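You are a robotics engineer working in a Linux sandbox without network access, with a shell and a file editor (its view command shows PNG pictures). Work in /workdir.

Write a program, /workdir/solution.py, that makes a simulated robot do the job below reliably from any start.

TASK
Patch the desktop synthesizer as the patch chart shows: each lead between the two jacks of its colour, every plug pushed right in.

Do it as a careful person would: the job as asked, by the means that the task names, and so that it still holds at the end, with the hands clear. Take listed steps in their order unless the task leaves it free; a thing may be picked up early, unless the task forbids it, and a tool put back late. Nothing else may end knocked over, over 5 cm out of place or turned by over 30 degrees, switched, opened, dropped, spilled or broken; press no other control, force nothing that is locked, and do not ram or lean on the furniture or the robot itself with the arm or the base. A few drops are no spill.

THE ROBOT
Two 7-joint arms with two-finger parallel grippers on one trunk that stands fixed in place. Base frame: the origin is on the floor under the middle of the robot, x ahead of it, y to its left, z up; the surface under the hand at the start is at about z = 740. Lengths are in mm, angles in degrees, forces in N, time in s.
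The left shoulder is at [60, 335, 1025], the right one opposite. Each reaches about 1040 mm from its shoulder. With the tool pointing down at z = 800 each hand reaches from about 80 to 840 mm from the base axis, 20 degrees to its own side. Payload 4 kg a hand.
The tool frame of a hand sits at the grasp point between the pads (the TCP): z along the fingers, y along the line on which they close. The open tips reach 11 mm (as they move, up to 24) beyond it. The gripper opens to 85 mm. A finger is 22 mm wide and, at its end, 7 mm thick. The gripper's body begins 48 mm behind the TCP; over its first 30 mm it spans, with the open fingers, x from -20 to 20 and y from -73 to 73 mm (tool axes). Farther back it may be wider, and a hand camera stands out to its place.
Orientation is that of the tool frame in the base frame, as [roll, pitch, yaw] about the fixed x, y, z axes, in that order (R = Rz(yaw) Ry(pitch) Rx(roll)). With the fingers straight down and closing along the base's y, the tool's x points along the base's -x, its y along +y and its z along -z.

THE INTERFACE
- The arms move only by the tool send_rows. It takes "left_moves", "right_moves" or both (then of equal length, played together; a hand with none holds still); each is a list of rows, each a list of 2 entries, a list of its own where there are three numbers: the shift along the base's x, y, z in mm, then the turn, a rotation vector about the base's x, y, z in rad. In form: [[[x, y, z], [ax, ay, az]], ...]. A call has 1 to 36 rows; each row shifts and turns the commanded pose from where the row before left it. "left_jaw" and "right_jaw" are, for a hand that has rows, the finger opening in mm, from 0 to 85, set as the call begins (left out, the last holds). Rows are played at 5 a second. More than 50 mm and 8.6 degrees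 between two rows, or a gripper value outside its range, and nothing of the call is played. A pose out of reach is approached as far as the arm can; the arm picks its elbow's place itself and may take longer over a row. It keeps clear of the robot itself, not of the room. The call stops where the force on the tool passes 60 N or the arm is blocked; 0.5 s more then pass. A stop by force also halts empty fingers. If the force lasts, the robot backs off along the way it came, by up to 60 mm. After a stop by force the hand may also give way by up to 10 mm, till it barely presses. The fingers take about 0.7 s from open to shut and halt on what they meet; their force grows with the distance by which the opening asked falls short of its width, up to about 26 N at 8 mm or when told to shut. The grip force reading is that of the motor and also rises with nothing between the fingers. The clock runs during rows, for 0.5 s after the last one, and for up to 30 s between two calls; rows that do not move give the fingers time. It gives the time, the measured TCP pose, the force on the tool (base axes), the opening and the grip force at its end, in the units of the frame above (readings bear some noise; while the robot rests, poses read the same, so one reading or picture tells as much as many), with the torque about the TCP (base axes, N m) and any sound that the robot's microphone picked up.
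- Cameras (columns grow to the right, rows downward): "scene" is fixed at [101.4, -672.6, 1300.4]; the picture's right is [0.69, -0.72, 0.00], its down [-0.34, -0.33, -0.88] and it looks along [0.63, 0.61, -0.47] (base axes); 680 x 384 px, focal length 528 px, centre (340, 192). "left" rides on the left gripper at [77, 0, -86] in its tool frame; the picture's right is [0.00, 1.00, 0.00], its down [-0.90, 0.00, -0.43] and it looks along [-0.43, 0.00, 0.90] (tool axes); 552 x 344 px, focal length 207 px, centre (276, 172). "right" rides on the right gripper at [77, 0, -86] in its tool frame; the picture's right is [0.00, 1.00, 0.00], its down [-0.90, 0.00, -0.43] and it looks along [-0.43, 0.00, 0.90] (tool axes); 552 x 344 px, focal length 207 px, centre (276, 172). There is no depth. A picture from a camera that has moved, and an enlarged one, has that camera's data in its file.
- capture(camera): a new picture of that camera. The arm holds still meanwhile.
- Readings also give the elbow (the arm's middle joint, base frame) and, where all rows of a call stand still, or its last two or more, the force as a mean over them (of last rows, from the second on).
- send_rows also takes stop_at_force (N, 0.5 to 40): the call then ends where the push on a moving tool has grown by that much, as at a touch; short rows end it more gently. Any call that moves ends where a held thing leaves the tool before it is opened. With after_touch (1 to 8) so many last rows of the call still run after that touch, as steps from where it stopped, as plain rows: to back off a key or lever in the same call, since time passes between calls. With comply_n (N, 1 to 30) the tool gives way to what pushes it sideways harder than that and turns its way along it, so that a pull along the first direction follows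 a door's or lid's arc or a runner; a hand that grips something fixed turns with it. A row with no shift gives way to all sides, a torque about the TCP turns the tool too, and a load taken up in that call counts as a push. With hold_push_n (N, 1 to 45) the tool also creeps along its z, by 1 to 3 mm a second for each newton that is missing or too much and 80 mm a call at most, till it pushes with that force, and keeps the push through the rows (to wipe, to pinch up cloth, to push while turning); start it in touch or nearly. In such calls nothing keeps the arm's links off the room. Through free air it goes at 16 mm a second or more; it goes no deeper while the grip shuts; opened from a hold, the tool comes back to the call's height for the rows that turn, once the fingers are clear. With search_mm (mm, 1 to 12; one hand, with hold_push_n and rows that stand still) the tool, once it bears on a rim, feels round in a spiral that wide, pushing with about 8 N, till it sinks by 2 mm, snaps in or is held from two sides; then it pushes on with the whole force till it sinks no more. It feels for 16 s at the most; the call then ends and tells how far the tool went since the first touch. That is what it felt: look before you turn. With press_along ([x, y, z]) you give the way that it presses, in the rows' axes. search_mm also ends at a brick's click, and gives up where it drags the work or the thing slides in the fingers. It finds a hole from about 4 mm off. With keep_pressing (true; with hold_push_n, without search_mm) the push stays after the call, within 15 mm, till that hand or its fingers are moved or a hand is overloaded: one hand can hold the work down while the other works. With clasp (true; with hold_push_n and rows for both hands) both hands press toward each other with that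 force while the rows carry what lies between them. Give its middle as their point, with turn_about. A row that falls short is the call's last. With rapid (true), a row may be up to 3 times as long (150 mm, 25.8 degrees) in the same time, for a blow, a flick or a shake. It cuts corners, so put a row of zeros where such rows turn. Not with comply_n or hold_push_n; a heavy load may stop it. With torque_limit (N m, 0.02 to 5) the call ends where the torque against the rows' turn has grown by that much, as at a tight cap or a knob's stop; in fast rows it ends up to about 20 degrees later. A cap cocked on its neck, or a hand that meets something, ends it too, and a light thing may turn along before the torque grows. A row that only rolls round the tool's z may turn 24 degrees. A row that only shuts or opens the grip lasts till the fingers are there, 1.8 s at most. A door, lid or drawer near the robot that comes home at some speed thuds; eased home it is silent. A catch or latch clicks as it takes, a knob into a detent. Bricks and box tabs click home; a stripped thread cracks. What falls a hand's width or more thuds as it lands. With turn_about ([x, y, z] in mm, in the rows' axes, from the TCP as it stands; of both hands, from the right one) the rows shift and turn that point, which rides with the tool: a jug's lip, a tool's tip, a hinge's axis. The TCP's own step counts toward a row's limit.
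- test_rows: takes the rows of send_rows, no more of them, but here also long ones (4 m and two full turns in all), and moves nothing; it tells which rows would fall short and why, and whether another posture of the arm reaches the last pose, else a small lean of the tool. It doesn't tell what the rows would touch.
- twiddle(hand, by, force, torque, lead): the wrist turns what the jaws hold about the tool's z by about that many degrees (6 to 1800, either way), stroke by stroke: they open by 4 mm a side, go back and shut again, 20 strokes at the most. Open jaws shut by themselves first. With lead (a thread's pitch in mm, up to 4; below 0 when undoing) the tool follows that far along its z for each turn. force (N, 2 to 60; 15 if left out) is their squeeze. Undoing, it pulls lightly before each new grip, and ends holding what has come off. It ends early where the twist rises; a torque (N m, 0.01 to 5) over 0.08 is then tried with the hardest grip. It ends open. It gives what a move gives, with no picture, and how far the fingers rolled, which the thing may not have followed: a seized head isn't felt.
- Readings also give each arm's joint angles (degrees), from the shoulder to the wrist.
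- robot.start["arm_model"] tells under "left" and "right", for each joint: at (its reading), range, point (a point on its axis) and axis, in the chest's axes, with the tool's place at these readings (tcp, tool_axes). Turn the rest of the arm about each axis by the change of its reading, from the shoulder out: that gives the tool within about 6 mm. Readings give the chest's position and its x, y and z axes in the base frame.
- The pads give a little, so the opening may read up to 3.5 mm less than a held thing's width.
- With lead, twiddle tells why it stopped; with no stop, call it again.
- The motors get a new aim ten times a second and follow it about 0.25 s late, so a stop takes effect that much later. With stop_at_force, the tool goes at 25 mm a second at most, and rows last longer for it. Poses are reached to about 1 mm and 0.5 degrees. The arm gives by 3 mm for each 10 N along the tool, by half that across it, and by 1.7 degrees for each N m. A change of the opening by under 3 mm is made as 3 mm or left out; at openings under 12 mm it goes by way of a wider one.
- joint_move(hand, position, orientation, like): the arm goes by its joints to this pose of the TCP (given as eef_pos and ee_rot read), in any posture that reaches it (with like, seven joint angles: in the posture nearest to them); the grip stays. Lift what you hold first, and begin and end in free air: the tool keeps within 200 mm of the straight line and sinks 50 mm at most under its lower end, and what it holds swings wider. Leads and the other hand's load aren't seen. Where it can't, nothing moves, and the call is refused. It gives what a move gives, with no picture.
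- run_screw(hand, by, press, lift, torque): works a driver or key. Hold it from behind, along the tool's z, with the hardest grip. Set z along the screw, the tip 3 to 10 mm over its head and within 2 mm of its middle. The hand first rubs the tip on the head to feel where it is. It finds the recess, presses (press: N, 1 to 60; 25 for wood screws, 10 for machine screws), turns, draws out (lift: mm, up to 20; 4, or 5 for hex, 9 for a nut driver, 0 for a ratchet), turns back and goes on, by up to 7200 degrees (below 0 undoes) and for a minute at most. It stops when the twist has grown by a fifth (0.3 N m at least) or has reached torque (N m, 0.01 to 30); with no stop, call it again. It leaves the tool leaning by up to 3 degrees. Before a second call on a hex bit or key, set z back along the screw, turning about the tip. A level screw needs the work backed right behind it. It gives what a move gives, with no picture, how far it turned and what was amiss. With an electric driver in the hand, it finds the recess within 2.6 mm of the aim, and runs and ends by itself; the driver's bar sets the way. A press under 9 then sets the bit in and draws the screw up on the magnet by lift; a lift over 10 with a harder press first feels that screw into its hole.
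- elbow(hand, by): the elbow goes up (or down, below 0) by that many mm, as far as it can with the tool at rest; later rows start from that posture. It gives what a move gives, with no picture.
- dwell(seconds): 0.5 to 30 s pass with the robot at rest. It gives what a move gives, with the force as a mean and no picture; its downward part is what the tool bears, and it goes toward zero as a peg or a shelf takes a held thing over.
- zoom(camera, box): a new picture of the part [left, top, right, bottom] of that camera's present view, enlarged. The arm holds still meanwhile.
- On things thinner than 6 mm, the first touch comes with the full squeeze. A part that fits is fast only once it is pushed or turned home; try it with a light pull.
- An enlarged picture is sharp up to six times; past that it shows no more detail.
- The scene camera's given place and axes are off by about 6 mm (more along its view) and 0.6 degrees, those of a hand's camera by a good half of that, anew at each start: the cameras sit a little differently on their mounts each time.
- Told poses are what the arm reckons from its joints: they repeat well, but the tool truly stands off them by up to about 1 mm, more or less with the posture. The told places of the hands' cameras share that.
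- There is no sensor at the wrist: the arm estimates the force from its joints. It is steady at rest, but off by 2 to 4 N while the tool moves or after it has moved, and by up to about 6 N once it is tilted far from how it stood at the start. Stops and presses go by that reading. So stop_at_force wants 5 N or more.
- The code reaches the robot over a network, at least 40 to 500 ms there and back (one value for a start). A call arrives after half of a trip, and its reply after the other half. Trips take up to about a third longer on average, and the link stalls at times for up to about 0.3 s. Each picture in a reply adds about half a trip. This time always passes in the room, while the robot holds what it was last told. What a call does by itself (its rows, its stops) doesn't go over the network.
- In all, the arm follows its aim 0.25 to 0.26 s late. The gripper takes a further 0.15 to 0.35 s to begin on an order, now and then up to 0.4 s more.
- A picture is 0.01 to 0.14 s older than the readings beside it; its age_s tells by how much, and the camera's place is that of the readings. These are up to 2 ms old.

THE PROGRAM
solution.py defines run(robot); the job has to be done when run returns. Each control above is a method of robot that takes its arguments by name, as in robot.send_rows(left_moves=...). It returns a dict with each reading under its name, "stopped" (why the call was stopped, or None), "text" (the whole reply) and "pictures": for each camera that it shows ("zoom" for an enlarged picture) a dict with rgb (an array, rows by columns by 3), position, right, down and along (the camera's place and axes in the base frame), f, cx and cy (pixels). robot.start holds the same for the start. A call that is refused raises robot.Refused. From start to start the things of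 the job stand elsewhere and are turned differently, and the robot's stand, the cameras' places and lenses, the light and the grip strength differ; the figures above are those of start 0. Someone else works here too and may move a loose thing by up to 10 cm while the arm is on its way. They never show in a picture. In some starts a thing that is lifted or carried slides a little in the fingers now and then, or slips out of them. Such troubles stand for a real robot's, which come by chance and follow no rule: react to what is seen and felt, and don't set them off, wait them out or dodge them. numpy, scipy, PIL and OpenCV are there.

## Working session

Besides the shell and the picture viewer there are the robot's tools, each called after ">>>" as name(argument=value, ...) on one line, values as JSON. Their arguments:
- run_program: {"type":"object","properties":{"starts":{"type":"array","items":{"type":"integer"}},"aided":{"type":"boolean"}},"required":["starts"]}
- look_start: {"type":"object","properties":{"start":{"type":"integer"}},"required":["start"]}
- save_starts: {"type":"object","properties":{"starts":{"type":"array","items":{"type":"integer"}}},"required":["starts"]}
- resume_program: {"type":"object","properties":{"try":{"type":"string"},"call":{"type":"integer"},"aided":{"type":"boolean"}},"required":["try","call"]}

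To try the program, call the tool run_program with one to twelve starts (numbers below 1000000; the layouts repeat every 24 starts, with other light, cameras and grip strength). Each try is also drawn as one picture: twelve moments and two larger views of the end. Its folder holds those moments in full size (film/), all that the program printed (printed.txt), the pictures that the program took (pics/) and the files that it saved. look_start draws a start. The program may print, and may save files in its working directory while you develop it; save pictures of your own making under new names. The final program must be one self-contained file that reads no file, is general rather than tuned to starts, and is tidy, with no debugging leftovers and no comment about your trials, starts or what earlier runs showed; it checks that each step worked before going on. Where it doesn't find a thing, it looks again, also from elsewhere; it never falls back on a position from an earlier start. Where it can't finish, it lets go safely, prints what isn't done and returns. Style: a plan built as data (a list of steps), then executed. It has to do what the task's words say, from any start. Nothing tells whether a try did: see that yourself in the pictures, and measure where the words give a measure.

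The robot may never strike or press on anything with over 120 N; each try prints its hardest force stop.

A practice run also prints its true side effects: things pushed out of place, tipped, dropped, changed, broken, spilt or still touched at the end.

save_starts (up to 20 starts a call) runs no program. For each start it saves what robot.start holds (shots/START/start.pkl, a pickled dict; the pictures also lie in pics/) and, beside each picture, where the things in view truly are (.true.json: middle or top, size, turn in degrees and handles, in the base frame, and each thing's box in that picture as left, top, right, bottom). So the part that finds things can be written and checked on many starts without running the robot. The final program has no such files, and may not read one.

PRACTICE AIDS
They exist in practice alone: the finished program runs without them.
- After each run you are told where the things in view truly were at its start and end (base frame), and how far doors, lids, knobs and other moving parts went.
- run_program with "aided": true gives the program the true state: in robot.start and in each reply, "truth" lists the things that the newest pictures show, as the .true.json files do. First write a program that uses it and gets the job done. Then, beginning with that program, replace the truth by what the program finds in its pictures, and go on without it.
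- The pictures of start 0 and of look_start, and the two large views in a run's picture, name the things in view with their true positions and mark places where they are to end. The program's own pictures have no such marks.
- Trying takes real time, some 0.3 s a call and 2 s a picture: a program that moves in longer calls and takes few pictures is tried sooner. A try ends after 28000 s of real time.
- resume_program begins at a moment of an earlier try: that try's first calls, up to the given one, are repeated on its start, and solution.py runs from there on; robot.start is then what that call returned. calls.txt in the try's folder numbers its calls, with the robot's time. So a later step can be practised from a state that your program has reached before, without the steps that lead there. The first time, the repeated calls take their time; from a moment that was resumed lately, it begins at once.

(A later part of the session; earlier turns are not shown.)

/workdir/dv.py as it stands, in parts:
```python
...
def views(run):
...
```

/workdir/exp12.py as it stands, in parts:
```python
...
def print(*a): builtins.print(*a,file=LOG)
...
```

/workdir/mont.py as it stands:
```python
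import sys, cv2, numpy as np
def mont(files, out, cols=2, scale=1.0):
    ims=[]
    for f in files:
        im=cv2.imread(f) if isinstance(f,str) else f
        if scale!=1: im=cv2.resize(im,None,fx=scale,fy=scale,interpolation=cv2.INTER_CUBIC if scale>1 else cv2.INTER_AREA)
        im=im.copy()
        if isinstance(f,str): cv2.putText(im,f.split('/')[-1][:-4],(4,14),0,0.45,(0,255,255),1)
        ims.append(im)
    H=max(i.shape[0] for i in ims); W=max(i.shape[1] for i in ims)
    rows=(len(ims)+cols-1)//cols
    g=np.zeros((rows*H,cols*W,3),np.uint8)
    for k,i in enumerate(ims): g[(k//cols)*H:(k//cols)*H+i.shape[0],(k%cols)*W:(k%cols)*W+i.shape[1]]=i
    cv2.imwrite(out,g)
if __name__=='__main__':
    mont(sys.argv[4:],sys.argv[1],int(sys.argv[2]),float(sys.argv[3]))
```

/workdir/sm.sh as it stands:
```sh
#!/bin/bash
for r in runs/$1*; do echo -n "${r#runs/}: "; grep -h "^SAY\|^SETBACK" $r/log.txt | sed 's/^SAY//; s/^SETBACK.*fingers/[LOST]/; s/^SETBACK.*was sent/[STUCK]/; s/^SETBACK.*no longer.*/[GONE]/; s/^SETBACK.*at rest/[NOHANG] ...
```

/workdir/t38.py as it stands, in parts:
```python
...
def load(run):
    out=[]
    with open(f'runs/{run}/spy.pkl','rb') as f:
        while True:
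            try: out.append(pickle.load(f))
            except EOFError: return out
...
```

```bash
cd /workdir; for f in e11.py e12.py e13.py; do echo "# $f"; cat $f; done; ls runs | sed 's/_start.*//' | uniq -c | tail -24 | tr '\n' ' '; grep -n "def push" -A16 runs/029_start100/solution.py
```

```text
# e11.py

def twitch(job): pass
def run(robot):
    job = Job(Counted(robot)); arms = job.arms
    execute(job, SURVEY)
    scene = View(robot.start['pictures']['scene'], None, None, np.zeros(9))
    boxes = []
    for side in (1, -1):
        px = scene.project([job.near_synth(x, y * side, -40) for x in (-140, 150) for y in (225, 265)])
        boxes.append([int(v) for v in (*np.clip(px.min(0) - 4, 0, [670, 374]), *np.clip(px.max(0) + 4, 10, [680, 384]))])
    known = {}
    def watch(tag):
        s = ''; n = 0
        for box in boxes:
            for t in robot.zoom(camera='scene', box=box)['truth']:
                c = t['name'].split()[0]
                if 'plug' not in t['name'] or c not in job.lying: continue
                n += 1
                p = np.array(t['centre']); old = known.setdefault(c, [])
                near = min(range(len(old)), key=lambda k: np.linalg.norm(old[k] - p), default=None)
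                if len(old) < 2 and (near is None or np.linalg.norm(old[near] - p) > 25): old.append(p); continue
                d = np.linalg.norm(old[near] - p)
                if d > 1.8: s += f' {c[:2]}{near}:{d:.0f}'; old[near] = p
                if d > 15: job.lying.pop(c, None)
        note('W', tag, n, s)
    watch('first')
    execute(job, job.steps_for('yellow')[:3])
    h = 'left'
    def to(jack):
        job.go({h: [job.over(h, jack, o) for o in (100 * UP, 10 * UP)], 'right': [job.over('right', jack, np.array([0, -190, z]), UPRIGHT) for z in (150., 90.)]}, 36)
        return job.find_hole(h, jack)
    watch('ready')
    if not to(4): return
    arms.shift(h, [3 * UP])
    for k in range(4):
        arms.wait(25); watch('light%d' % round(arms.reading['left_force'][2]))
    for jack in (4, 0):
        way = 0.28 * unit((SHOULDER[h] - job.jacks[jack]) * [1, 1, 0]) - UP
        if jack == 0: to(0)
        for k in range(9):
            z = arms.pose(h)[0][2]; arms.snapped = False
            arms.shift(h, [way * 3] * 7)
            travel = 21
            if jack == 4 and k == 0:
                watch('snap4')
                for _ in range(3): arms.wait(20); watch('load%d' % round(arms.reading['left_force'][2]))
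            arms.shift(h, [(-travel * way - (z - arms.pose(h)[0][2] - 1) * UP) / 3] * 3)
            watch(('snap' if arms.snapped else 'nosn') + str(jack))
            arms.move({h: [job.over(h, jack, 4 * UP)]}, 4, 1)
            watch('pop' + str(jack))
            if k < 8 and not job.find_hole(h, jack): break
    finish()
# e12.py
def twitch(job): pass
def run(robot):
    job = Job(Counted(robot)); arms = job.arms
    execute(job, SURVEY)
    key = {122:'A',124:'B',126:'C',128:'A',131:'B',132:'C',133:'A',134:'B',135:'C',143:'A',146:'B',96:'B'}
    variant = min(CENTRES, key=lambda s: np.linalg.norm(np.subtract(CENTRES[s], np.r_[robot.start['left_eef_pos'], robot.start['right_eef_pos']])))
    variant = key[variant]; say(variant)
    scene = View(robot.start['pictures']['scene'], None, None, np.zeros(9))
    boxes = []
    for side in (1, -1):
        px = scene.project([job.near_synth(x, y * side, -40) for x in (-140, 150) for y in (225, 330)])
        boxes.append([int(v) for v in (*np.clip(px.min(0) - 4, 0, [670, 374]), *np.clip(px.max(0) + 4, 10, [680, 384]))])
    known = {}
    def watch(tag):
        s = ''; n = 0
        for box in boxes:
            for t in robot.zoom(camera='scene', box=box)['truth']:
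                c = t['name'].split()[0]
                if 'plug' not in t['name'] or c not in job.lying: continue
                n += 1
                p = np.array(t['centre']); old = known.setdefault(c, [])
                near = min(range(len(old)), key=lambda k: np.linalg.norm(old[k] - p), default=None)
                if len(old) < 2 and (near is None or np.linalg.norm(old[near] - p) > 25): old.append(p); continue
                d = np.linalg.norm(old[near] - p)
                if d > 1.8: s += f' {c[:2]}{near}:{d:.0f}'; old[near] = p
                if d > 15: job.lying.pop(c, None)
        note('W', tag, n, s)
        if s: say(tag, s)
    execute(job, job.steps_for('yellow')[:3])
    h, jack = 'left', 4
    job.go({h: [job.over(h, jack, o) for o in (100 * UP, 10 * UP)], 'right': [job.over('right', jack, np.array([0, -190, z]), UPRIGHT) for z in (150., 90.)]}, 36)
    watch('ready')
    if not job.find_hole(h, jack): return
    way = 0.28 * unit((SHOULDER[h] - job.jacks[jack]) * [1, 1, 0]) - UP
    def seat():
        arms.snapped = False
        job.push(h, jack, 0.28); arms.grip(h, LOOSE); job.plugged[jack] = 0; job.regrip(h, jack)
    seat()
    count = 0
    for k in range(48):
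        if variant == 'C':
            arms.shift(h, ([way * 4.5] * 3 + [0 * UP] + [-way * 4.5] * 3 + [0 * UP]) * 4); count += 4
        else:
            arms.move({h: [job.over(h, jack, -2 * UP)]}, 4, 1)
            if variant == 'A':
                arms.shift(h, ([-UP * 5.5, way * 2.5, way * 2.5, 0 * UP, -way * 2.5, -way * 2.5, UP * 5.5, 0 * UP]) * 4); count += 4
            else:
                arms.shift(h, ([-UP * 5.5] + [way * 5.25] * 4 + [0 * UP] + [-way * 7] * 2 + [UP * 4.2 - 7 / 3 * (way + UP)] * 3 + [0 * UP]) * 3)
                count += arms.reading['text'].count('snap')
                if k % 3 == 2:
                    if not job.find_hole(h, jack): break
                    seat(); count += 1
        if k % 2: watch(f'{k}/{count}')
        if time.time() - _T0 > 2100: break
    say('END', k, count)
    finish()
CENTRES={122: [460, 286, 1101, 447, -108, 1092], 124: [407, 213, 1104, 421, -182, 1078], 126: [509, 195, 1049, 427, -172, 1106], 128: [489, 362, 1028, 528, -130, 1015], 131: [445, 124, 1072, 497, -219, 1060], 132: [440, 131, 1094, 460, -289, 1042], 133: [526, 139, 1024, 469, -276, 1054], 134: [425, 175, 1064, 484, -249, 1022], 135: [504, 205, 1033, 479, -259, 1031], 143: [404, 221, 1102, 423, -183, 1075], 146: [459, 292, 1103, 503, -206, 1056], 96: [526, 140, 1015, 491, -234, 1062]}
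# e13.py
def twitch(job): pass
def run(robot):
    job = Job(Counted(robot)); arms = job.arms
    execute(job, SURVEY)
    key = {122:'A',124:'B',126:'C',128:'A',131:'B',132:'C',133:'B',134:'B',135:'C',143:'A',146:'B',96:'C'}
    variant = min(CENTRES, key=lambda s: np.linalg.norm(np.subtract(CENTRES[s], np.r_[robot.start['left_eef_pos'], robot.start['right_eef_pos']])))
    variant = key[variant]; say(variant)
    scene = View(robot.start['pictures']['scene'], None, None, np.zeros(9))
    boxes = []
    for side in (1, -1):
        px = scene.project([job.near_synth(x, y * side, -40) for x in (-140, 150) for y in (225, 330)])
        boxes.append([int(v) for v in (*np.clip(px.min(0) - 4, 0, [670, 374]), *np.clip(px.max(0) + 4, 10, [680, 384]))])
    known = {}
    def watch(tag):
        s = ''; n = 0
        for box in boxes:
            for t in robot.zoom(camera='scene', box=box)['truth']:
                c = t['name'].split()[0]
                if 'plug' not in t['name'] or c not in job.lying: continue
                n += 1
                p = np.array(t['centre']); old = known.setdefault(c, [])
                near = min(range(len(old)), key=lambda k: np.linalg.norm(old[k] - p), default=None)
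                if len(old) < 2 and (near is None or np.linalg.norm(old[near] - p) > 25): old.append(p); continue
                d = np.linalg.norm(old[near] - p)
                if d > 1.8: s += f' {c[:2]}{near}:{d:.0f}'; old[near] = p
                if d > 15: job.lying.pop(c, None)
        note('W', tag, n, s)
        if s: say(tag, s)
    execute(job, job.steps_for('yellow')[:3])
    h, jack = 'left', 4
    job.go({h: [job.over(h, jack, o) for o in (100 * UP, 10 * UP)], 'right': [job.over('right', jack, np.array([0, -190, z]), UPRIGHT) for z in (150., 90.)]}, 36)
    watch('ready')
    if not job.find_hole(h, jack): return
    way = 0.28 * unit((SHOULDER[h] - job.jacks[jack]) * [1, 1, 0]) - UP
    def seat():
        arms.snapped = False
        job.push(h, jack, 0.28); arms.grip(h, LOOSE); job.plugged[jack] = 0; job.regrip(h, jack)
    seat()
    count = 0; fresh = True; rng = np.random.default_rng(1)
    def deep():
        arms.grip(h, LOOSE); arms.move({h: [job.over(h, jack, -(PIN + 7) * UP, UPRIGHT)]}, 5, 1); arms.grip(h, 0)
    sink = 7 if variant == 'C' else 0
    if sink: deep()
    for k in range(400):
        if variant == 'A':
            arms.move({h: [job.over(h, jack, 4 * UP)]}, 6, 1)
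            rows = []
            for _ in range(3):
                off = np.r_[rng.uniform(-0.7, 0.7, 2), 0]
                rows += [off] + [-4 * UP] * 4 + [0 * UP] * 2 + [4 * UP] * 4 + [-off]
            arms.shift(h, rows); count += 3
            if k % 3 == 2: watch(f'{k}/{count}')
        else:
            if fresh: arms.move({h: [job.over(h, jack, -(2 + sink) * UP)]}, 6, 1); fresh = False
            arms.snapped = False; travel = 21; z = arms.pose(h)[0][2] - 5.5
            arms.shift(h, [-UP * 5.5] + [way * 3] * 7)
            if not arms.snapped: arms.shift(h, [way * 2] * 2); travel += 4
            count += arms.snapped
            if arms.snapped and k % 6 != 5:
                arms.shift(h, [-way * travel / 3] * 3 + [UP * 5.5])
                continue
            arms.shift(h, [(-travel * way - (z - arms.pose(h)[0][2] - 1) * UP) / 3] * 3); fresh = True
            if not arms.snapped:
                say('x'); arms.grip(h, LOOSE); job.plugged[jack] = AT_DETENT; job.regrip(h, jack); seat()
                if sink: deep()
            elif sink: deep()
            else: arms.grip(h, LOOSE); job.plugged[jack] = 0; job.regrip(h, jack)
            watch(f'{k}/{count}')
        if time.time() - _T0 > 1900: break
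    watch('last')
    say('END', k, count)
    finish()
CENTRES={122: [460, 286, 1101, 447, -108, 1092], 124: [407, 213, 1104, 421, -182, 1078], 126: [509, 195, 1049, 427, -172, 1106], 128: [489, 362, 1028, 528, -130, 1015], 131: [445, 124, 1072, 497, -219, 1060], 132: [440, 131, 1094, 460, -289, 1042], 133: [526, 139, 1024, 469, -276, 1054], 134: [425, 175, 1064, 484, -249, 1022], 135: [504, 205, 1033, 479, -259, 1031], 143: [404, 221, 1102, 423, -183, 1075], 146: [459, 292, 1103, 503, -206, 1056], 96: [526, 140, 1015, 491, -234, 1062]}
      4 026       8 027       1 028      10 029       8 030       1 031       1 032       1 033       1 034       9 035      12 036       3 037       8 038       8 039      12 040      12 041       8 042       1 043       1 044      10 045      12 046      12 047       8 048       6 049 952:    def push(self, hand, jack, lean):
953-        """Pushes harder and harder till the plug has snapped in and bears firmly, then eases off.
954-
955-        The arm bends outward under load, so the push leans toward the shoulder.
956-        """
957-        arms = self.arms
958-        way = lean * unit((SHOULDER[hand] - self.jacks[jack]) * [1, 1, 0]) - UP
959-        start, travel = arms.pose(hand)[0], 0
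960-        for step in (self.plugged.get(jack, AT_DETENT) + 10, 4, 4, 4):
961-            count = int(np.ceil(step / 3))
962-            arms.shift(hand, [way * step / count] * count)
963-            travel += step
964-            say('p' + 'xS'[arms.snapped] + str(round(arms.reading[hand + '_force'][2])))  #dev
965-            if arms.snapped and arms.reading[hand + '_force'][2] > 14:
966-                break
967-        sunk = (start - arms.pose(hand)[0])[2] - 1
968-        arms.shift(hand, [(-travel * way - sunk * UP) / 3] * 3)
```

```bash
cd /workdir; grep -n "" runs/049_start98/log.txt | awk '/===== plug_in red 2/,/===== catch white/' | cut -c1-200 | head -60
```

```text
197:===== plug_in red 2
198:call 119
199:   t 257.9 R 468.8 l [630.6, 224.1, 857.5] [-179.9, 35.5, 160.0] F [-2.3, -0.5, 0.3] w 10.8 q [-28, 47, -53, 112, 100, 26, 106]
200:   t 257.9 R 468.8 r [675.3, 46.2, 972.5] [179.8, 34.9, -160.0] F [-1.3, 2.0, 0.1] w 11.5 q [6, 53, -62, 74, 76, 57, 122]
201:  pic 43 left real 473
202:   t 261.8 R 486.0 l [631.2, 224.1, 838.7] [179.9, 36.0, 159.8] F [-1.2, -1.3, 0.1] w 10.8 q [-28, 50, -53, 113, 109, 27, 99]
203:   !! stopped in row 13 (left hand): the force on the tool changed by as much as was asked; the commanded pose now lies on the row's line, as far along as the tool got ["stopped in row 13 (left ha
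204:SAY  rel 9
205:   t 265.9 R 500.2 l [629.8, 224.3, 833.7] [179.8, 36.6, 159.6] F [-0.3, -1.2, 15.4] w 10.8 q [-28, 51, -53, 114, 113, 28, 96]
206:   !! None ['heard: snap']
207:SAY pS15
208:   t 267.4 R 507.0 l [630.5, 224.5, 833.9] [-179.7, 35.5, 160.0] F [0.7, -3.4, -3.0] w 10.8 q [-28, 50, -52, 113, 108, 26, 99]
209:   t 269.2 R 511.2 l [629.8, 225.3, 835.2] [179.9, 35.1, 159.8] F [-1.9, -4.3, -1.9] w 16.3 q [-27, 50, -52, 113, 106, 26, 101]
210:  pic 44 left real 513
211:SAY h-0.4
212:   t 271.0 R 515.4 l [629.7, 225.3, 835.1] [180.0, 35.1, 159.8] F [-1.9, -4.4, -1.9] w 19.7 q [-27, 50, -52, 113, 106, 26, 101]
213:   t 276.7 R 525.5 l [592.3, 239.2, 955.4] [179.9, 35.1, 159.8] F [-1.1, -1.3, -1.2] w 19.7 q [-40, 36, -67, 113, 69, 29, 133]
214:   t 278.6 R 528.7 l [538.7, 348.5, 1019.3] [-179.8, 25.5, -179.9] F [-0.7, -1.5, -0.8] w 19.7 q [-60, 29, -80, 106, 46, 50, 142]
215:===== plug_in red 16
216:call 129
217:   t 281.4 R 538.6 r [669.4, 72.1, 854.2] [179.8, 34.9, -160.0] F [-1.3, 3.5, 0.5] w 11.5 q [12, 61, -54, 79, 88, 48, 107]
218:  pic 45 right real 542
219:   t 285.2 R 555.0 r [668.8, 72.7, 833.8] [-179.7, 35.5, -160.1] F [-2.6, 0.2, 6.6] w 11.5 q [13, 62, -52, 80, 91, 47, 103]
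220:SAY  rer 11
221:   t 289.3 R 568.6 r [668.9, 72.2, 827.8] [179.8, 36.6, -160.1] F [-1.3, 2.6, 17.6] w 11.5 q [12, 62, -50, 82, 94, 45, 100]
222:   !! None ['heard: snap']
223:SAY pS18
224:   t 290.8 R 578.0 r [669.4, 72.4, 828.2] [-179.8, 35.5, -159.9] F [-2.4, 1.7, 7.3] w 11.5 q [13, 62, -51, 80, 91, 46, 103]
225:   t 292.8 R 591.8 r [669.4, 72.5, 828.5] [-180.0, 35.5, -160.0] F [-0.5, 2.0, 1.4] w 17.3 q [12, 62, -51, 81, 91, 46, 103]
226:  pic 46 right real 597
227:SAY h-0.3
228:   t 294.7 R 605.6 r [669.4, 72.3, 828.6] [179.9, 35.5, -160.0] F [-0.4, 2.0, 1.0] w 19.9 q [12, 62, -51, 81, 91, 46, 103]
229:   t 301.2 R 648.7 r [631.7, 58.0, 943.2] [-179.9, 35.0, -159.8] F [-1.5, 1.3, -0.1] w 19.9 q [9, 50, -58, 83, 78, 53, 111]
230:   t 304.4 R 675.8 r [540.8, -192.7, 1020.6] [180.0, 25.2, 179.9] F [-1.1, 0.0, 0.7] w 19.9 q [-29, 30, -74, 101, 54, 59, 117]
231:   !! None ['heard: thud, thud, thud, thud']
232:SAY THUD
233:===== pick white
234:call 139
235:   t 310.7 R 734.2 r [558.2, -167.5, 824.1] [-179.5, -55.1, 88.5] F [-2.4, 2.1, 0.9] w 30.0 q [-45, 80, -69, 93, 20, 41, 82]
236:  pic 47 right real 742
237:pick white right (False, 35.0) Plug(centre=array([ 558.99, -104.65,  759.91]), axis=array([0.02, 1.  , 0.  ]), score=0.6619933954874675) [Plug(centre=array([ 559.14, -104.81,  759.91]), axis=array
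238:   t 313.6 R 763.2 r [559.3, -122.8, 776.8] [179.4, -55.0, 88.5] F [-2.3, 1.6, -0.8] w 30.0 q [-40, 83, -66, 95, 22, 32, 82]
239:   t 316.2 R 785.9 r [598.7, -54.3, 1197.6] [-179.3, -54.9, 87.5] F [-1.6, 2.8, 0.7] w 11.5 q [-26, 50, -80, 59, 5, 70, 57]
240:   t 322.7 R 835.9 r [503.7, 23.6, 1219.5] [-180.0, 34.7, -154.8] F [-1.3, 1.2, 0.3] w 11.5 q [-1, 30, -83, 70, 56, 80, 133]
241:===== catch white
```

```bash
cd /workdir; for f in e16.py e17.py e18.py; do echo "# $f"; grep -v "^CENTRES" $f | cut -c1-220; done; ./sm.sh 045 300; ./sm.sh 047 200
```

```text
# e16.py
KEY={122: 1, 126: 2, 143: 3, 146: 4, 98: 5, 102: 6, 124: 6, 131: 5, 132: 4, 133: 3, 134: 2, 135: 1}

def run(robot):
    job = Job(Counted(robot)); arms = job.arms
    execute(job, SURVEY[:3])
    v = KEY[min(CENTRES, key=lambda s: np.linalg.norm(np.subtract(CENTRES[s], np.r_[robot.start['left_eef_pos'], robot.start['right_eef_pos']])))]
    say('V', v)
    def watch(tag):
        _STEP[0] = tag
        arms.look('left', job.near_synth(40, 250, -40), 130)
        note('W', tag, arms.reading['right_force'], sorted((*map(int, t['centre']), t['name'][:2], t['yaw']) for t in keep.truth if 'plug' in t['name']))
    h = 'right'; axes = leaning(20, 10)
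    spot = job.near_synth(-36, {1: 120, 2: -140}.get(v, 0), 0)
    arms.move({'left': [(job.near_synth(20, 345, 90), scooping(-72, 55))]})
    job.go({h: [(spot + 160 * UP, axes), (spot + 40 * UP, axes)]}, 36, jaws={h: 0})
    watch('start')
    arms.move({h: [(spot + 10 * UP, axes)]}, 2, 1, stop_at_force=6)
    z = arms.pose(h)[0]
    way = 0.2 * unit((SHOULDER[h] - spot) * [1, 1, 0]) - UP
    for k in range(1000):
        arms.move({h: [(z + 4 * UP, axes)]}, 6, 1); arms.wait(2 if v != 5 else 5)
        watch('off')
        d = {3: 12, 4: 12, 6: 30}.get(v, 19)
        side = {3: np.array([4., 0, 0]), 4: np.array([0, 4., 0])}.get(v, 0 * UP) * (1 if k // 4 % 2 else -1)
        arms.shift(h, [-4 * UP] + [way * d / 4] * 4 + [side])
        if v != 6: arms.wait(2 if v != 5 else 10)
        watch('on')
        arms.shift(h, [-side] + [-way * d / 2] * 2)
        if time.time() - _T0 > 760: break
    say('END', k)
    finish()
# e17.py
KEY={122: 1, 126: 2, 143: 3, 146: 4, 98: 1, 102: 2, 124: 3, 131: 4, 132: 1, 133: 2, 134: 4, 135: 3}
VAR={1: (14, 0), 2: (20, 0), 3: (28, 0), 4: (20, 15)}

def run(robot):
    job = Job(Counted(robot)); arms = job.arms
    execute(job, SURVEY[:1])
    v = KEY[min(CENTRES, key=lambda s: np.linalg.norm(np.subtract(CENTRES[s], np.r_[robot.start['left_eef_pos'], robot.start['right_eef_pos']])))]
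    F, hold = VAR[v]
    say('V', v, F, hold)
    def plugs():
        return sorted((t['name'][:2], *map(int, t['centre']), t['yaw']) for t in robot.capture(camera='scene')['truth'] if 'plug' in t['name'])
    h = 'left'; axes = leaning(-20, 10)
    spot = job.near_synth(-36, 140, 0)
    arms.move({'right': [job.rest('right')]})
    job.go({h: [(spot + 160 * UP, axes), (spot + 45 * UP, axes)]}, 36, jaws={h: 0})
    first = plugs(); note('W', first)
    arms.move({h: [(spot + 5 * UP, axes)]}, 2, 1, stop_at_force=6)
    arms.shift(h, [3 * UP] * 2); arms.wait(1)
    f0 = arms.reading[h + '_force'][2]
    way = 0.2 * unit((SHOULDER[h] - spot) * [1, 1, 0]) - UP
    d = 5 + F * 0.6
    for k in range(1000):
        down, up = [way * d / 4] * 4, [-way * d / 2] * 2
        if k % 8 == 0 or k < 3:
            arms.shift(h, down + [0 * UP] * hold)
            f = arms.reading[h + '_force'][2] - f0
            arms.shift(h, up)
            d += np.clip((F - f) * 0.6, -3, 3)
            now = plugs()
            note('W', k, round(f, 1), round(arms.reading[h + '_force'][2] - f0, 1), [(p[0], p[4]) for p in now])
            if any(min([np.linalg.norm(np.subtract(p[1:4], q[1:4])) for q in first if q[0] == p[0]] + [99] * (p[0] in [q[0] for q in first]), default=0) > 4 for p in now):
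                say('EVENT', k, [p[:4] for p in now if p[:4] not in [q[:4] for q in first]]); break
        else:
            arms.shift(h, down + [0 * UP] * (hold + 1) + up)
        if time.time() - _T0 > 700: break
    say('END', k)
    finish()
# e18.py
KEY={122: 1, 126: 2, 143: 3, 146: 4, 98: 5, 102: 6, 124: 1, 131: 2, 132: 3, 133: 4, 134: 5, 135: 6}
VAR={1: (4, 0), 2: (-4, 0), 3: (9, 0), 4: (-9, 0), 5: (0, 9), 6: (0, -9)}

def run(robot):
    job = Job(Counted(robot)); arms = job.arms
    execute(job, SURVEY[:1])
    v = KEY[min(CENTRES, key=lambda s: np.linalg.norm(np.subtract(CENTRES[s], np.r_[robot.start['left_eef_pos'], robot.start['right_eef_pos']])))]
    side = np.r_[VAR[v], 0.]
    say('V', v, side)
    def plugs():
        return sorted((t['name'][:2], *map(int, t['centre']), t['yaw']) for t in robot.capture(camera='scene')['truth'] if 'plug' in t['name'])
    h = 'left'; axes = leaning(-20, 10)
    spot = job.near_synth(-36, 140, 0)
    arms.move({'right': [job.rest('right')]})
    job.go({h: [(spot + 160 * UP, axes), (spot + 45 * UP, axes)]}, 36, jaws={h: 0})
    first = plugs(); note('W', first)
    arms.move({h: [(spot + 5 * UP, axes)]}, 2, 1, stop_at_force=6)
    arms.shift(h, [4 * UP] * 2); arms.wait(1)
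    f0 = arms.reading[h + '_force']; z = arms.pose(h)[0]
    way = 0.2 * unit((SHOULDER[h] - spot) * [1, 1, 0]) - UP
    d = 21
    for k in range(1000):
        arms.shift(h, [z - arms.pose(h)[0]] + [way * d / 4] * 4 + [side / 3] * 3 + [0 * UP] * 12)
        f = np.subtract(arms.reading[h + '_force'], f0)
        arms.shift(h, [-side] + [-way * d / 2] * 2)
        if k % 2 == 0:
            now = plugs()
            note('W', k, f.round(), now)
            if any(p[3] != 760 for p in now) or any(abs(np.linalg.norm(np.subtract(p[1:4], q[1:4])) - 38) > 4 for p, q in zip(now, now[1:]) if p[0] == q[0]):
                say('EVENT', k, [p[:4] for p in now if p[:4] not in [q[:4] for q in first]]); break
        if time.time() - _T0 > 600: break
    say('END', k)
    finish()
045_start102:  V 6 END 53 

045_start122:  V 1 

045_start124:  V 6 END 63 

045_start126:  V 2 END 30 

045_start132:  V 4 END 41 

045_start133:  V 3 END 42 

045_start135:  V 1 END 23 

045_start143:  V 3 

045_start146:  V 4 END 43 

045_start98:  V 5 

047_start102:  V 6 [ 0. -9. 0.] END 45 

047_start122:  V 1 [4. 0. 0.] EVENT 22 [('bl', 702, 361, 760), ('bl', 895, 442, 750), ('gr', 514, 498, 517), ('gr', 572, 361, 761), ('or', 781, 371, 762), ('or', 959, 645, 747), ('re', 649, -114, 760), ('re', 665, 

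047_start124:  V 1 [4. 0. 0.] END 48 

047_start126:  V 2 [-4. 0. 0.] END 47 

047_start131:  V 2 [-4. 0. 0.] END 48 

047_start132:  V 3 [9. 0. 0.] END 40 

047_start133:  V 4 [-9. 0. 0.] END 45 

047_start134:  V 5 [0. 9. 0.] END 45 

047_start135:  V 6 [ 0. -9. 0.] END 40 

047_start143:  V 3 [9. 0. 0.] END 38 

047_start146:  V 4 [-9. 0. 0.] END 48 

047_start98:  V 5 [0. 9. 0.] END 46 
```

```bash
cd /workdir; for s in 122 143 98; do echo "== $s"; tail -4 runs/045_start$s/log.txt | cut -c1-260; cat runs/045_start$s/printed.txt | tail -3 | cut -c1-200; grep -c "^W" runs/045_start$s/log.txt; done; grep "^W" runs/047_start122/log.txt | cut -c1-330 | tail -4; grep " t " runs/047_start122/log.txt | tail -4 | cut -c1-120
```

```text
== 122
  File "solution.py", line 626, in go
    raise Trouble('a hand did not get where it was sent')
<run_path>.Trouble: a hand did not get where it was sent

CRASH Trouble('a hand did not get where it was sent')
0
== 143
  File "solution.py", line 626, in go
    raise Trouble('a hand did not get where it was sent')
<run_path>.Trouble: a hand did not get where it was sent

CRASH Trouble('a hand did not get where it was sent')
0
== 98
  File "solution.py", line 626, in go
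    raise Trouble('a hand did not get where it was sent')
<run_path>.Trouble: a hand did not get where it was sent

CRASH Trouble('a hand did not get where it was sent')
0
W 16 [-10.   2.  22.] [('bl', 726, 368, 760, 166.0), ('bl', 764, 367, 760, -1.0), ('gr', 574, 372, 760, 176.0), ('gr', 612, 371, 760, -1.0), ('or', 802, 365, 760, 177.0), ('or', 840, 364, 760, -1.0), ('re', 635, -106, 760, -180.0), ('re', 673, -107, 760, -3.0), ('ye', 787, -110, 760, -179.0), ('ye', 825, -112, 760, -3.0)]
W 18 [-7.  3. 22.] [('bl', 726, 368, 760, 6.0), ('bl', 764, 367, 760, -1.0), ('gr', 574, 372, 760, 174.0), ('gr', 612, 371, 760, -1.0), ('or', 802, 365, 760, 177.0), ('or', 840, 364, 760, -1.0), ('re', 635, -106, 760, -179.0), ('re', 673, -107, 760, -3.0), ('ye', 787, -110, 760, -179.0), ('ye', 825, -112, 760, -3.0)]
W 20 [-8.  2. 23.] [('bl', 726, 368, 760, 1.0), ('bl', 764, 367, 760, -1.0), ('gr', 574, 372, 760, 138.0), ('gr', 612, 371, 760, -1.0), ('or', 802, 365, 760, 177.0), ('or', 840, 364, 760, -1.0), ('re', 635, -106, 760, -179.0), ('re', 673, -107, 760, -3.0), ('ye', 787, -110, 760, -179.0), ('ye', 825, -112, 760, -3.0)]
W 22 [-10.   2.  22.] [('bl', 702, 361, 760, 169.0), ('bl', 895, 442, 750, 89.0), ('gr', 514, 498, 517, 39.0), ('gr', 572, 361, 761, 33.0), ('or', 781, 371, 762, 134.0), ('or', 959, 645, 747, -78.0), ('re', 649, -114, 760, -11.0), ('re', 665, -113, 761, 151.0), ('ye', 809, -121, 761, -61.0), ('ye', 821, -121, 760, -33.0)]
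   t 158.3 R 319.8 l [668.6, 274.7, 823.9] [179.8, 9.9, 159.7] F [-8.9, 0.7, 23.8] w 0.0 q [-18, 54, -42, 78, 41, 52, 16
   t 159.7 R 326.2 l [669.8, 275.1, 831.3] [180.0, 9.9, 159.8] F [0.1, 0.1, -0.8] w 0.0 q [-18, 54, -43, 78, 40, 53, 169
   t 164.7 R 353.9 l [668.0, 274.8, 824.1] [179.8, 9.8, 159.7] F [-10.6, 0.9, 22.1] w 0.0 q [-18, 54, -42, 78, 41, 52, 1
   t 166.1 R 365.8 l [669.7, 275.1, 832.2] [180.0, 9.9, 159.8] F [0.2, -1.3, -1.6] w 0.0 q [-18, 54, -43, 78, 40, 53, 16
```

```bash
cd /workdir; ls -t t*.py | head -12 | tr '\n' ' '; echo; grep -l "047" t*.py; for f in t36.py t37.py t39.py; do echo "# $f"; cat $f | cut -c1-200; done; ls runs/047_start122/pics | head -5; ls runs/047_start122/pics | wc -l
```

```text
t41.py t40.py t39.py t38.py t37.py t36.py t35.py t34.py t33.py t32.py t31.py t30.py 
# t36.py
import cv2,glob,sys,numpy as np
np.set_printoptions(precision=2,suppress=True,linewidth=200)
def shift(a,b,box):
    x0,y0,x1,y1=box
    A=a[y0:y1,x0:x1].astype(np.float32);B=b[y0:y1,x0:x1].astype(np.float32)
    W=np.eye(2,3,dtype=np.float32)
    try: cv2.findTransformECC(A,B,W,cv2.MOTION_TRANSLATION,(3,100,1e-6),None,3)
    except Exception: return np.array([np.nan]*2)
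    return W[:,2]
f=sorted(glob.glob(f'runs/{sys.argv[1]}/pics/*scene.png'))[1:]
ims=[cv2.imread(p,0) for p in f]
boxes=dict(synth=(280,255,400,292),corner=(130,365,175,384),farcorner=(92,258,112,276),chart=(160,85,240,200),green=(250,288,285,320),orange=(195,230,225,255))
for p,im in zip(f,ims):
    print(p[-13:-10],*[f'{k} {shift(ims[0],im,b)}' for k,b in boxes.items()])
# t37.py
import cv2,glob,sys,json,re,ast,numpy as np
from scipy import ndimage as N
np.set_printoptions(precision=2,suppress=True,linewidth=200)
def load(run):
    f=sorted(glob.glob(f'runs/{run}/pics/*scene.png'))
    return f
def cam(p):
    j=json.load(open(p[:-3]+'json')); return j
def proj(j,P):
    d=np.asarray(P,float)-j['position']; z=d@j['along']
    return np.stack([j['cx']+j['f']*(d@j['right'])/z, j['cy']+j['f']*(d@j['down'])/z],-1)
def layout(run):
    for l in open(f'runs/{run}/log.txt'):
        if l.startswith('W [('):
            t=ast.literal_eval(l[2:]); break
    g=np.array(min(p[1:3] for p in t if p[0]=='gr'),float); o=np.array(max(p[1:3] for p in t if p[0]=='or'),float)
    ex=(o-g)/np.linalg.norm(o-g); ey=np.array([-ex[1],ex[0]])
    return (g+o)/2-237*ey,ex,ey
def track(run):
    f=load(run)[1:]; j=cam(f[0]); j={k:np.array(v) if isinstance(v,list) else v for k,v in j.items()}
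    c,ex,ey=layout(run)
    W=lambda x,y,z:np.r_[c+x*ex+y*ey,z]
    parts=dict(front=((-175,-150),(230,430),750,ex),back=((150,175),(260,430),754,ex),end=((-140,140),(438,462),754,ey),
               loop=((-140,140),(370,425),757,ex),mid=((-140,140),(300,350),757,ex),plug=((-140,140),(225,270),760,ex),sx=((-90,-70),(-20,100),800,ex))
    ims=[N.gaussian_filter(cv2.imread(p).astype(float),(0.8,0.8,0)) for p in f]
    ims=[im-N.gaussian_filter(im,(4,4,0)) for im in ims]
    gy,gx=np.gradient(ims[0],axis=(0,1))
    out={}
    for k,(xs,ys,z,e) in parts.items():
        m=np.zeros(ims[0].shape[:2],np.uint8)
        cv2.fillPoly(m,[proj(j,[W(xs[0],ys[0],z),W(xs[0],ys[1],z),W(xs[1],ys[1],z),W(xs[1],ys[0],z)]).round().astype(np.int32)],1)
        P=W(np.mean(xs),np.mean(ys),z); v=proj(j,P+np.r_[e,0])-proj(j,P)
        g=(gx*v[0]+gy*v[1])[m>0]
        out[k]=np.array([-(g*(im-ims[0])[m>0]).sum()/(g*g).sum() for im in ims])
    return out
if __name__=='__main__':
    for run in sys.argv[2:]:
        o=track(run); n=int(sys.argv[1])
        if n==0: print(run,' '.join(f'{k} {v[-2]:.2f}' for k,v in o.items()))
        else:
            print(run)
            for k,v in o.items(): print(' ',k,v[::n])
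# t39.py
from t38 import *
S=load(sys.argv[1]); pairs=[tuple(map(int,a.split('-'))) for a in sys.argv[2:]]
T=[]
for p in pairs:
    if len(p)==1: t=img(S[p[0]])[...,::-1]
    else:
        a,b=(N.gaussian_filter(img(S[i]).astype(float),(1,1,0)) for i in p)
        t=np.clip(128+5*(b-a),0,255).astype(np.uint8)[...,::-1]
    t=cv2.resize(np.ascontiguousarray(t),None,fx=520/t.shape[1],fy=520/t.shape[1],interpolation=cv2.INTER_AREA)
    cv2.putText(t,'-'.join(map(str,p)),(5,18),0,0.6,(0,255,255),2); T.append(t)
while len(T)%3: T.append(T[0]*0)
cv2.imwrite('v/a.png',np.vstack([np.hstack(T[i:i+3]) for i in range(0,len(T),3)]))
000_left.json
000_left.png
000_right.json
000_right.png
000_scene.json
36
```

```bash
cd /workdir; python3 t37.py 0 $(ls runs | grep ^047); python3 t37.py 1 047_start122 | cut -c1-200; python3 t37.py 2 047_start132 047_start143 047_start124| cut -c1-200
```

```text
047_start102 front 0.18 back 0.18 end -0.49 loop -0.01 mid 0.01 plug -0.01 sx 0.62
047_start122 front 0.34 back 0.40 end -0.03 loop 0.01 mid 0.06 plug 0.21 sx 0.90
047_start124 front 0.81 back 0.40 end -0.23 loop 0.26 mid 0.22 plug 1.50 sx 1.84
047_start126 front -0.30 back 0.49 end 0.06 loop -0.45 mid -0.71 plug -0.41 sx -0.66
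047_start131 front -0.22 back -0.47 end 0.75 loop -1.20 mid -1.65 plug -0.50 sx -0.63
047_start132 front 0.19 back 0.76 end -0.63 loop 0.74 mid 0.40 plug 0.64 sx 1.23
047_start133 front -0.82 back -1.38 end 0.48 loop -0.72 mid -1.24 plug -1.30 sx -1.22
047_start134 front 0.08 back 0.09 end 0.26 loop -0.02 mid -0.00 plug 0.00 sx 0.10
047_start135 front 0.30 back 0.27 end -0.35 loop 0.23 mid -1.24 plug 0.54 sx 0.65
047_start143 front 1.21 back -0.98 end 0.38 loop -0.70 mid 1.08 plug 1.14 sx 1.68
047_start146 front -0.58 back -0.49 end -0.03 loop -0.01 mid -0.03 plug 0.06 sx -1.55
047_start98 front 0.14 back 0.21 end 0.28 loop -0.01 mid -0.03 plug -0.02 sx 0.75
047_start122
  front [-0.   -0.    0.05  0.11  0.13  0.14  0.18  0.23  0.23  0.27  0.31  0.34  0.52]
  back [-0.   -0.03  0.02  0.06  0.12  0.15  0.17  0.21  0.26  0.28  0.34  0.4  -0.11]
  end [-0.    0.   -0.01 -0.   -0.01 -0.03 -0.04 -0.02 -0.02 -0.03 -0.04 -0.03 -0.03]
  loop [-0.    0.02  0.01  0.01  0.01  0.01  0.    0.01  0.01  0.02  0.01  0.01 -0.09]
  mid [-0.    0.02  0.01  0.02  0.02  0.03  0.04  0.04  0.04  0.05  0.05  0.06 -0.21]
  plug [-0.    0.01  0.07  0.07  0.09  0.13  0.12  0.14  0.17  0.19  0.2   0.21 -0.77]
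  sx [-0.    0.06  0.17  0.26  0.37  0.48  0.59  0.68  0.75  0.79  0.85  0.9   0.95]
047_start132
  front [-0.   -0.07 -0.04  0.09  0.06  0.22  0.06  0.11  0.22  0.32  0.19]
  back [-0.    0.05  0.16  0.22  0.29  0.31  0.39  0.48  0.56  0.65  0.76]
  end [-0.   -0.69 -0.72 -0.43 -0.61 -0.69 -0.77 -0.63 -0.64 -0.44 -0.63]
  loop [-0.    0.38  0.63  0.54  0.48  0.42  0.27  0.68  0.62  0.79  0.74]
  mid [-0.    0.24  0.13  0.36  0.33  0.3   0.26  0.41  0.35  0.53  0.4 ]
  plug [-0.   -0.22  0.01  0.05  0.05  0.13  0.2   0.47  0.47  0.55  0.64]
  sx [-0.    0.05  0.15  0.26  0.36  0.54  0.66  0.8   0.97  1.07  1.23]
047_start143
  front [-0.    0.14  0.31  0.34  0.43  0.45  0.87  0.79  0.75  1.14  1.02]
  back [-0.   -1.89 -1.62 -0.78 -0.76 -1.24 -1.26 -1.01 -0.58 -0.51 -0.96]
  end [-0.    0.52  0.29  0.06  0.14  0.29  0.3   0.44  0.19  0.05  0.57]
  loop [-0.   -0.89 -0.75 -0.37 -0.37 -0.69 -0.77 -0.66 -0.41 -0.4  -0.76]
  mid [-0.   -0.02  0.09  0.24  0.39  0.49  0.62  0.72  0.94  1.12  1.14]
  plug [-0.    0.11  0.27  0.43  0.58  0.71  0.81  0.95  1.04  1.14  1.21]
  sx [-0.    0.17  0.36  0.55  0.76  0.93  1.11  1.32  1.48  1.62  1.75]
047_start124
  front [-0.   -0.02 -0.02  0.05  0.12  0.16  0.25  0.36  0.38  0.57  0.6   0.72  0.81]
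  back [-0.   -0.27 -0.17 -0.14  0.03 -0.04  0.12  0.05  0.08  0.18  0.23  0.2   0.4 ]
  end [-0.    0.04 -0.01 -0.06 -0.15 -0.06 -0.15 -0.12 -0.25 -0.21 -0.16 -0.13 -0.23]
  loop [-0.    0.2   0.1   0.13  0.13  0.09  0.04  0.09  0.1   0.12  0.19  0.15  0.26]
  mid [-0.    0.11  0.08  0.13  0.11  0.1   0.08  0.13  0.11  0.09  0.13  0.15  0.22]
  plug [-0.    0.1   0.25  0.37  0.52  0.63  0.72  0.82  1.01  1.12  1.26  1.38  1.5 ]
  sx [-0.    0.11  0.27  0.43  0.61  0.79  0.97  1.15  1.3   1.44  1.59  1.73  1.84]
```

```bash
cd /workdir; ls e*.py; for f in e10.py e14.py e15.py; do echo "# $f"; grep -v "^CENTRES" $f | cut -c1-200; done; ./sm.sh 037 500; ./sm.sh 042 420;  ./sm.sh 043 500; ./sm.sh 044 500
```

```text
e1.py
e10.py
e11.py
e12.py
e13.py
e14.py
e15.py
e15h.py
e16.py
e17.py
e18.py
e19.py
e2.py
e3.py
e4.py
e5.py
e6.py
e7.py
e8.py
e9.py
exp12.py
# e10.py

def twitch(job): pass
def run(robot):
    job = Job(Counted(robot)); arms = job.arms
    execute(job, SURVEY)
    def truth():
        return [t for t in robot.capture(camera='scene')['truth'] if 'plug' in t['name']]
    was = [truth()]
    def watch(tag):
        now = truth(); s = ''
        for t in now:
            if t['name'].split()[0] not in job.lying: continue
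            old = [o for o in was[0] if o['name'] == t['name'] and np.linalg.norm(np.subtract(o['centre'], t['centre'])) < 19]
            if not old: s += f" {t['name'][:2]}:far"; continue
            d = np.subtract(t['centre'], old[0]['centre']); a = (t['yaw'] - old[0]['yaw'] + 180) % 360 - 180; b = t['tilt'] - old[0]['tilt']
            if abs(d).max() > 0 or a or b: s += f" {t['name'][:2]}{t['centre'][0]:.0f}:" + ','.join(f'{x:.0f}' for x in (*d, b, a))
        was[0] = now
        note('W', tag, arms.reading['time'], round(time.time() - _T0), s)
    import inspect as I
    for name in ('send', 'wait'):
        def spy(*a, f=getattr(arms, name), **k):
            f(*a, **k); watch([fr.function for fr in I.stack()[1:5] if fr.function not in ('move', 'go', 'both', 'shift', 'grip')][0])
        setattr(arms, name, spy)
    plan = [s for c in ('yellow', 'purple', 'red') for s in job.steps_for(c)]
    execute(job, plan)
    for k in range(6): arms.wait(5)
    finish()
# e14.py
def twitch(job): pass
def run(robot):
    job = Job(Counted(robot)); arms = job.arms
    execute(job, SURVEY)
    key = {122:'A',124:'B',126:'C',128:'D',131:'A',132:'B',133:'C',134:'D'}
    variant = min(CENTRES, key=lambda s: np.linalg.norm(np.subtract(CENTRES[s], np.r_[robot.start['left_eef_pos'], robot.start['right_eef_pos']])))
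    variant = key[variant]; say(variant)
    scene = View(robot.start['pictures']['scene'], None, None, np.zeros(9))
    boxes = []
    for side in (1, -1):
        px = scene.project([job.near_synth(x, y * side, -40) for x in (-140, 150) for y in (225, 330)])
        boxes.append([int(v) for v in (*np.clip(px.min(0) - 4, 0, [670, 374]), *np.clip(px.max(0) + 4, 10, [680, 384]))])
    known = {}
    def watch(tag):
        s = ''; n = 0
        for box in boxes:
            for t in robot.zoom(camera='scene', box=box)['truth']:
                c = t['name'].split()[0]
                if 'plug' not in t['name'] or c not in job.lying: continue
                n += 1
                p = np.array(t['centre']); old = known.setdefault(c, [])
                near = min(range(len(old)), key=lambda k: np.linalg.norm(old[k] - p), default=None)
                if len(old) < 2 and (near is None or np.linalg.norm(old[near] - p) > 25): old.append(p); continue
                d = np.linalg.norm(old[near] - p)
                if d > 1.8: s += f' {c[:2]}{near}:{d:.0f}'; old[near] = p
                if d > 15: job.lying.pop(c, None)
        note('W', tag, n, s)
        if s: say(tag, s)
    h = 'left'; axes = leaning(-20, 10)
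    spot = job.near_synth(-36, 0, 0)
    job.go({h: [(spot + 120 * UP, axes), (spot + 40 * UP, axes)]}, 36, jaws={h: 0})
    arms.move({h: [(spot + 10 * UP, axes)]}, 2, 1, stop_at_force=6)
    z = arms.pose(h)[0]
    arms.move({h: [(z + 8 * UP, axes)]}, 6, 1)
    watch('ready')
    count = 0
    down, up = [-4 * UP] * 3 + [0 * UP], [6 * UP] * 2
    for k in range(1000):
        if variant == 'A': arms.shift(h, (down + up + [0 * UP] * 12) * 2); count += 2
        if variant == 'B': arms.shift(h, down + up); arms.wait(8); count += 1
        if variant == 'C':
            arms.move({h: [(z - 8 * UP, axes)]}, 3, 1, stop_at_force=8)
            arms.move({h: [(z + 8 * UP, axes)]}, 6, 1); arms.wait(1.5); count += 1
        if variant == 'D':
            arms.shift(h, [-4 * UP] * 5); arms.shift(h, [10 * UP] * 2); arms.wait(1); count += 1
            if k % 10 != 9: robot.zoom(camera='left', box=[200, 100, 300, 170])
        if k % 10 == 9: watch(f'{k}/{count}')
        if time.time() - _T0 > 720: break
    watch('last')
    say('END', k, count)
    finish()
# e15.py
def run(robot):
    with open('/workdir/runs/039_start126/states.pkl', 'rb') as f:
        while True:
            try: n, state, mount, lens, plan = pickle.load(f)
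            except EOFError: break
    robot.start.setdefault('pictures', {})
    job = Job(Counted(robot)); arms = job.arms
    job.centre, job.yaw, job.lead = state['centre'], state['yaw'], 'yellow'
    job.held = {h: Grip(*g[1:]) for h, g in state['held'].items()}
    arms.error, arms.lens = mount, lens
    def watch(tag):
        T = robot.zoom(camera='scene', box=[250, 150, 600, 384])['truth']
        print(tag, arms.reading['time'], [(t['name'][:2], *map(int, t['centre'])) for t in T if 'plug' in t['name'] and t['name'][:2] in ('re', 'pu')])
    h, jack = 'left', 4
    way = 0.28 * unit((SHOULDER[h] - job.jacks[jack]) * [1, 1, 0]) - UP
    arms.wait(10); watch('waited')
    job.find_hole(h, jack); watch('touched'); print(arms.reading['left_force'])
    arms.wait(2); watch('waited')
    for k in range(7):
        arms.shift(h, [way * 3]); print(arms.reading['left_force'], arms.heard('snap'), end=' '); watch('push')
    arms.shift(h, [-way * 8] * 3); watch('eased')
037_start122:  yel 8 pS16 h0.2 yer 10 pS12 pS15 h0.0 pul 1 s 9 pS16 h-0.2 pur 11 pS6 pS10 pS15 h-0.1 rel 0 s 8 pS17 h-0.3 rer 11 pS14 pS17 h-0.2 

037_start124:  yel 9 pS13 pS20 h-0.3 yer 9 px12 pS11 pS14 h-0.1 pul 9 pS12 pS18 h-0.1 pur 10 pS12 pS16 h-0.2 rel 10 pS15 h0.0 rer 9 px12 pS13 pS17 h-0.2 

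037_start126:  yel 9 pS14 h-0.1 yer 9 pS11 pS14 h-0.5 pul 8 pS14 pS19 h-0.2 pur 10 pS19 h-0.7 rel 9 pS16 h0.4(1) rer 10 pS20 h-0.5 

042_start122:  A END 53 108 

042_start124:  B END 51 52 

042_start126:  C END 73 74 

042_start128:  D END 50 51 

042_start131:  A END 51 104 

042_start132:  B END 49 50 

042_start133:  C END 72 73 

042_start134:  D END 70 71 

043_start126:  yel 14 POP yel 14 POP yel 14 POP 

044_start126:  yel 7 POP 
```

```bash
cd /workdir; for r in runs/038* runs/039*; do echo -n "${r#runs/}: "; grep "^W" $r/log.txt | awk 'NF>3' | cut -c3-60 | head -5 | tr '\n' '|'; echo; done; cat runs/043*/printed.txt | cut -c1-200 | head -20; cat runs/044*/printed.txt | cut -c1-220 | head -20; for r in runs/040* runs/041*; do echo -n "${r#runs/}: "; grep "^SAY" $r/log.txt | grep -v "^SAY p[xS]\|^SAY  ye\|^SAY s \|POP" | cut -c5-50 | head -5 | tr '\n' '|'; echo; done
```

```text
038_start122: 
038_start124: 
038_start126: 
038_start128: 
038_start132: 
038_start133: 
038_start135: 
038_start143: 
039_start122: 
039_start124: 
039_start126: snap4 13  re0:18|
039_start128: 
039_start132: 
039_start133: snap4 16  bl0:2|snap0 16  gr0:2|
039_start135: 
039_start143: 
first 344.8 [('re', 641, -163, 760), ('re', 679, -163, 760)]
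350.9 [-0.1, 1.3, 25.2] True
snap 352.2 [('re', 657, -167, 760), ('re', 668, -166, 761)]
pop 354.8 [('re', 642, -173, 760), ('re', 655, -175, 760)]
360.5 [-0.5, 1.0, 25.0] True
snap 361.9 [('re', 638, -180, 760), ('re', 652, -182, 760)]
pop 364.8 [('re', 630, -185, 760), ('re', 649, -185, 760)]
370.4 [2.0, 1.4, 25.1] True
snap 371.8 [('re', 681, -207, 761), ('re', 696, -206, 760)]
pop 374.8 [('re', 706, -230, 763), ('re', 690, -224, 764)]
waited 355.6 [('re', 641, -163, 760), ('re', 679, -163, 760), ('pu', 717, -163, 760), ('pu', 755, -162, 760)]
touched 358.5 [('re', 640, -168, 760), ('re', 654, -166, 760), ('pu', 717, -163, 760), ('pu', 755, -162, 760)]
[0.5, 2.0, 2.0]
waited 361.6 [('re', 620, -174, 760), ('re', 634, -172, 760), ('pu', 717, -163, 760), ('pu', 755, -162, 760)]
[2.0, 0.2, 4.8] False push 362.9 [('re', 619, -174, 760), ('re', 646, -171, 761), ('pu', 717, -163, 760), ('pu', 755, -162, 760)]
[1.7, 1.0, 5.9] False push 364.3 [('re', 639, -174, 760), ('re', 655, -170, 761), ('pu', 717, -163, 760), ('pu', 755, -162, 760)]
[4.3, -1.5, 7.0] False push 365.6 [('re', 646, -178, 763), ('re', 657, -174, 761), ('pu', 717, -163, 760), ('pu', 755, -162, 760)]
[5.0, -3.0, 9.4] False push 366.9 [('re', 653, -176, 761), ('re', 667, -172, 760), ('pu', 717, -163, 760), ('pu', 755, -162, 760)]
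[3.1, -1.8, 11.8] False push 368.1 [('re', 663, -173, 763), ('re', 677, -170, 765), ('pu', 717, -163, 760), ('pu', 755, -162, 760)]
[0.2, -1.4, 14.6] False push 369.4 [('re', 672, -175, 762), ('re', 685, -173, 760), ('pu', 717, -163, 760), ('pu', 755, -162, 760)]
[5.3, 0.9, 12.0] True push 370.8 [('re', 681, -179, 760), ('re', 702, -178, 761), ('pu', 717, -163, 760), ('pu', 755, -162, 760)]
eased 372.5 [('re', 714, -186, 761), ('re', 728, -190, 760), ('pu', 758, -168, 760), ('pu', 781, -169, 760)]
040_start122: A|END 47 192|
040_start124: B|END 33 11|
040_start126: C|END 47 192|
040_start128: A|END 47 192|
040_start131: B|
040_start132: C|END 47 192|
040_start133: A|END 47 192|
040_start134: B|END 30 10|
040_start135: C|END 47 192|
040_start143: A|END 47 192|
040_start146: B|END 35 12|
040_start96: B|
041_start122: A|END 44 135|
041_start124: B|x|
041_start126: C|x|
041_start128: A|END 42 129|
041_start131: B|x|x|END 83 82|
041_start132: C|x|
041_start133: B|x|
041_start134: B|x|END 83 83|
041_start135: C|x|
041_start143: A|END 44 135|
041_start146: B|x|
041_start96: C|x|
```

```bash
cd /workdir; cat dv.py | head -30; python3 - <<'E'
import pickle,cv2,numpy as np
V=[]
with open('runs/036_start137/views.pkl','rb') as f:
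    while True:
        try: V.append(pickle.load(f))
        except EOFError: break
print([(v['hand'],v['step']) for v in V])
E
python3 dv.py 036_start137 2 0.9 0:4
```

```text
import os,sys,pickle,cv2,numpy as np
_d=os.getcwd(); os.chdir('/workdir/v'); sys.path.insert(0,'/workdir')
import solution as S
os.chdir(_d)
from mont import mont
def views(run):
    out=[]
    with open(f'/workdir/runs/{run}/views.pkl','rb') as f:
        while True:
            try: e=pickle.load(f)
            except EOFError: break
            pic=dict(e['pic'],rgb=cv2.imdecode(e['png'],1))
            v=S.View(pic,e['hand'],e['poses'][e['hand']],np.r_[e['mount'],0,0,0][:9]); v.e=e; v.n=len(out); out.append(v)
    return out
def bgr(v,gain=1.0):
    im=np.clip(v.rgb[:,:,::-1]*gain,0,255).astype(np.uint8).copy(); cv2.putText(im,f"{v.n} {v.hand} {v.e['step']}",(4,14),0,0.5,(0,255,255),1); return im
def papers(V):
    return {v.hand:r[1] for v in V[2:8] for r in [S.read_chart(v)] if r}
if __name__=='__main__':
    run,cols,scale=sys.argv[1],int(sys.argv[2]),float(sys.argv[3]); V=views(run)
    idx=[k for a in sys.argv[4:] for k in (range(*map(int,a.split(':'))) if ':' in a else [int(a)]) if k<len(V)]
    mont([bgr(V[k]) for k in idx],'/workdir/v/a.png',cols,scale)
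[('left', 'find_synth'), ('right', 'find_synth'), ('left', 'read_the_chart'), ('right', 'read_the_chart'), ('left', 'read_the_chart'), ('right', 'read_the_chart'), ('left', 'read_the_chart'), ('right', 'read_the_chart')]
```

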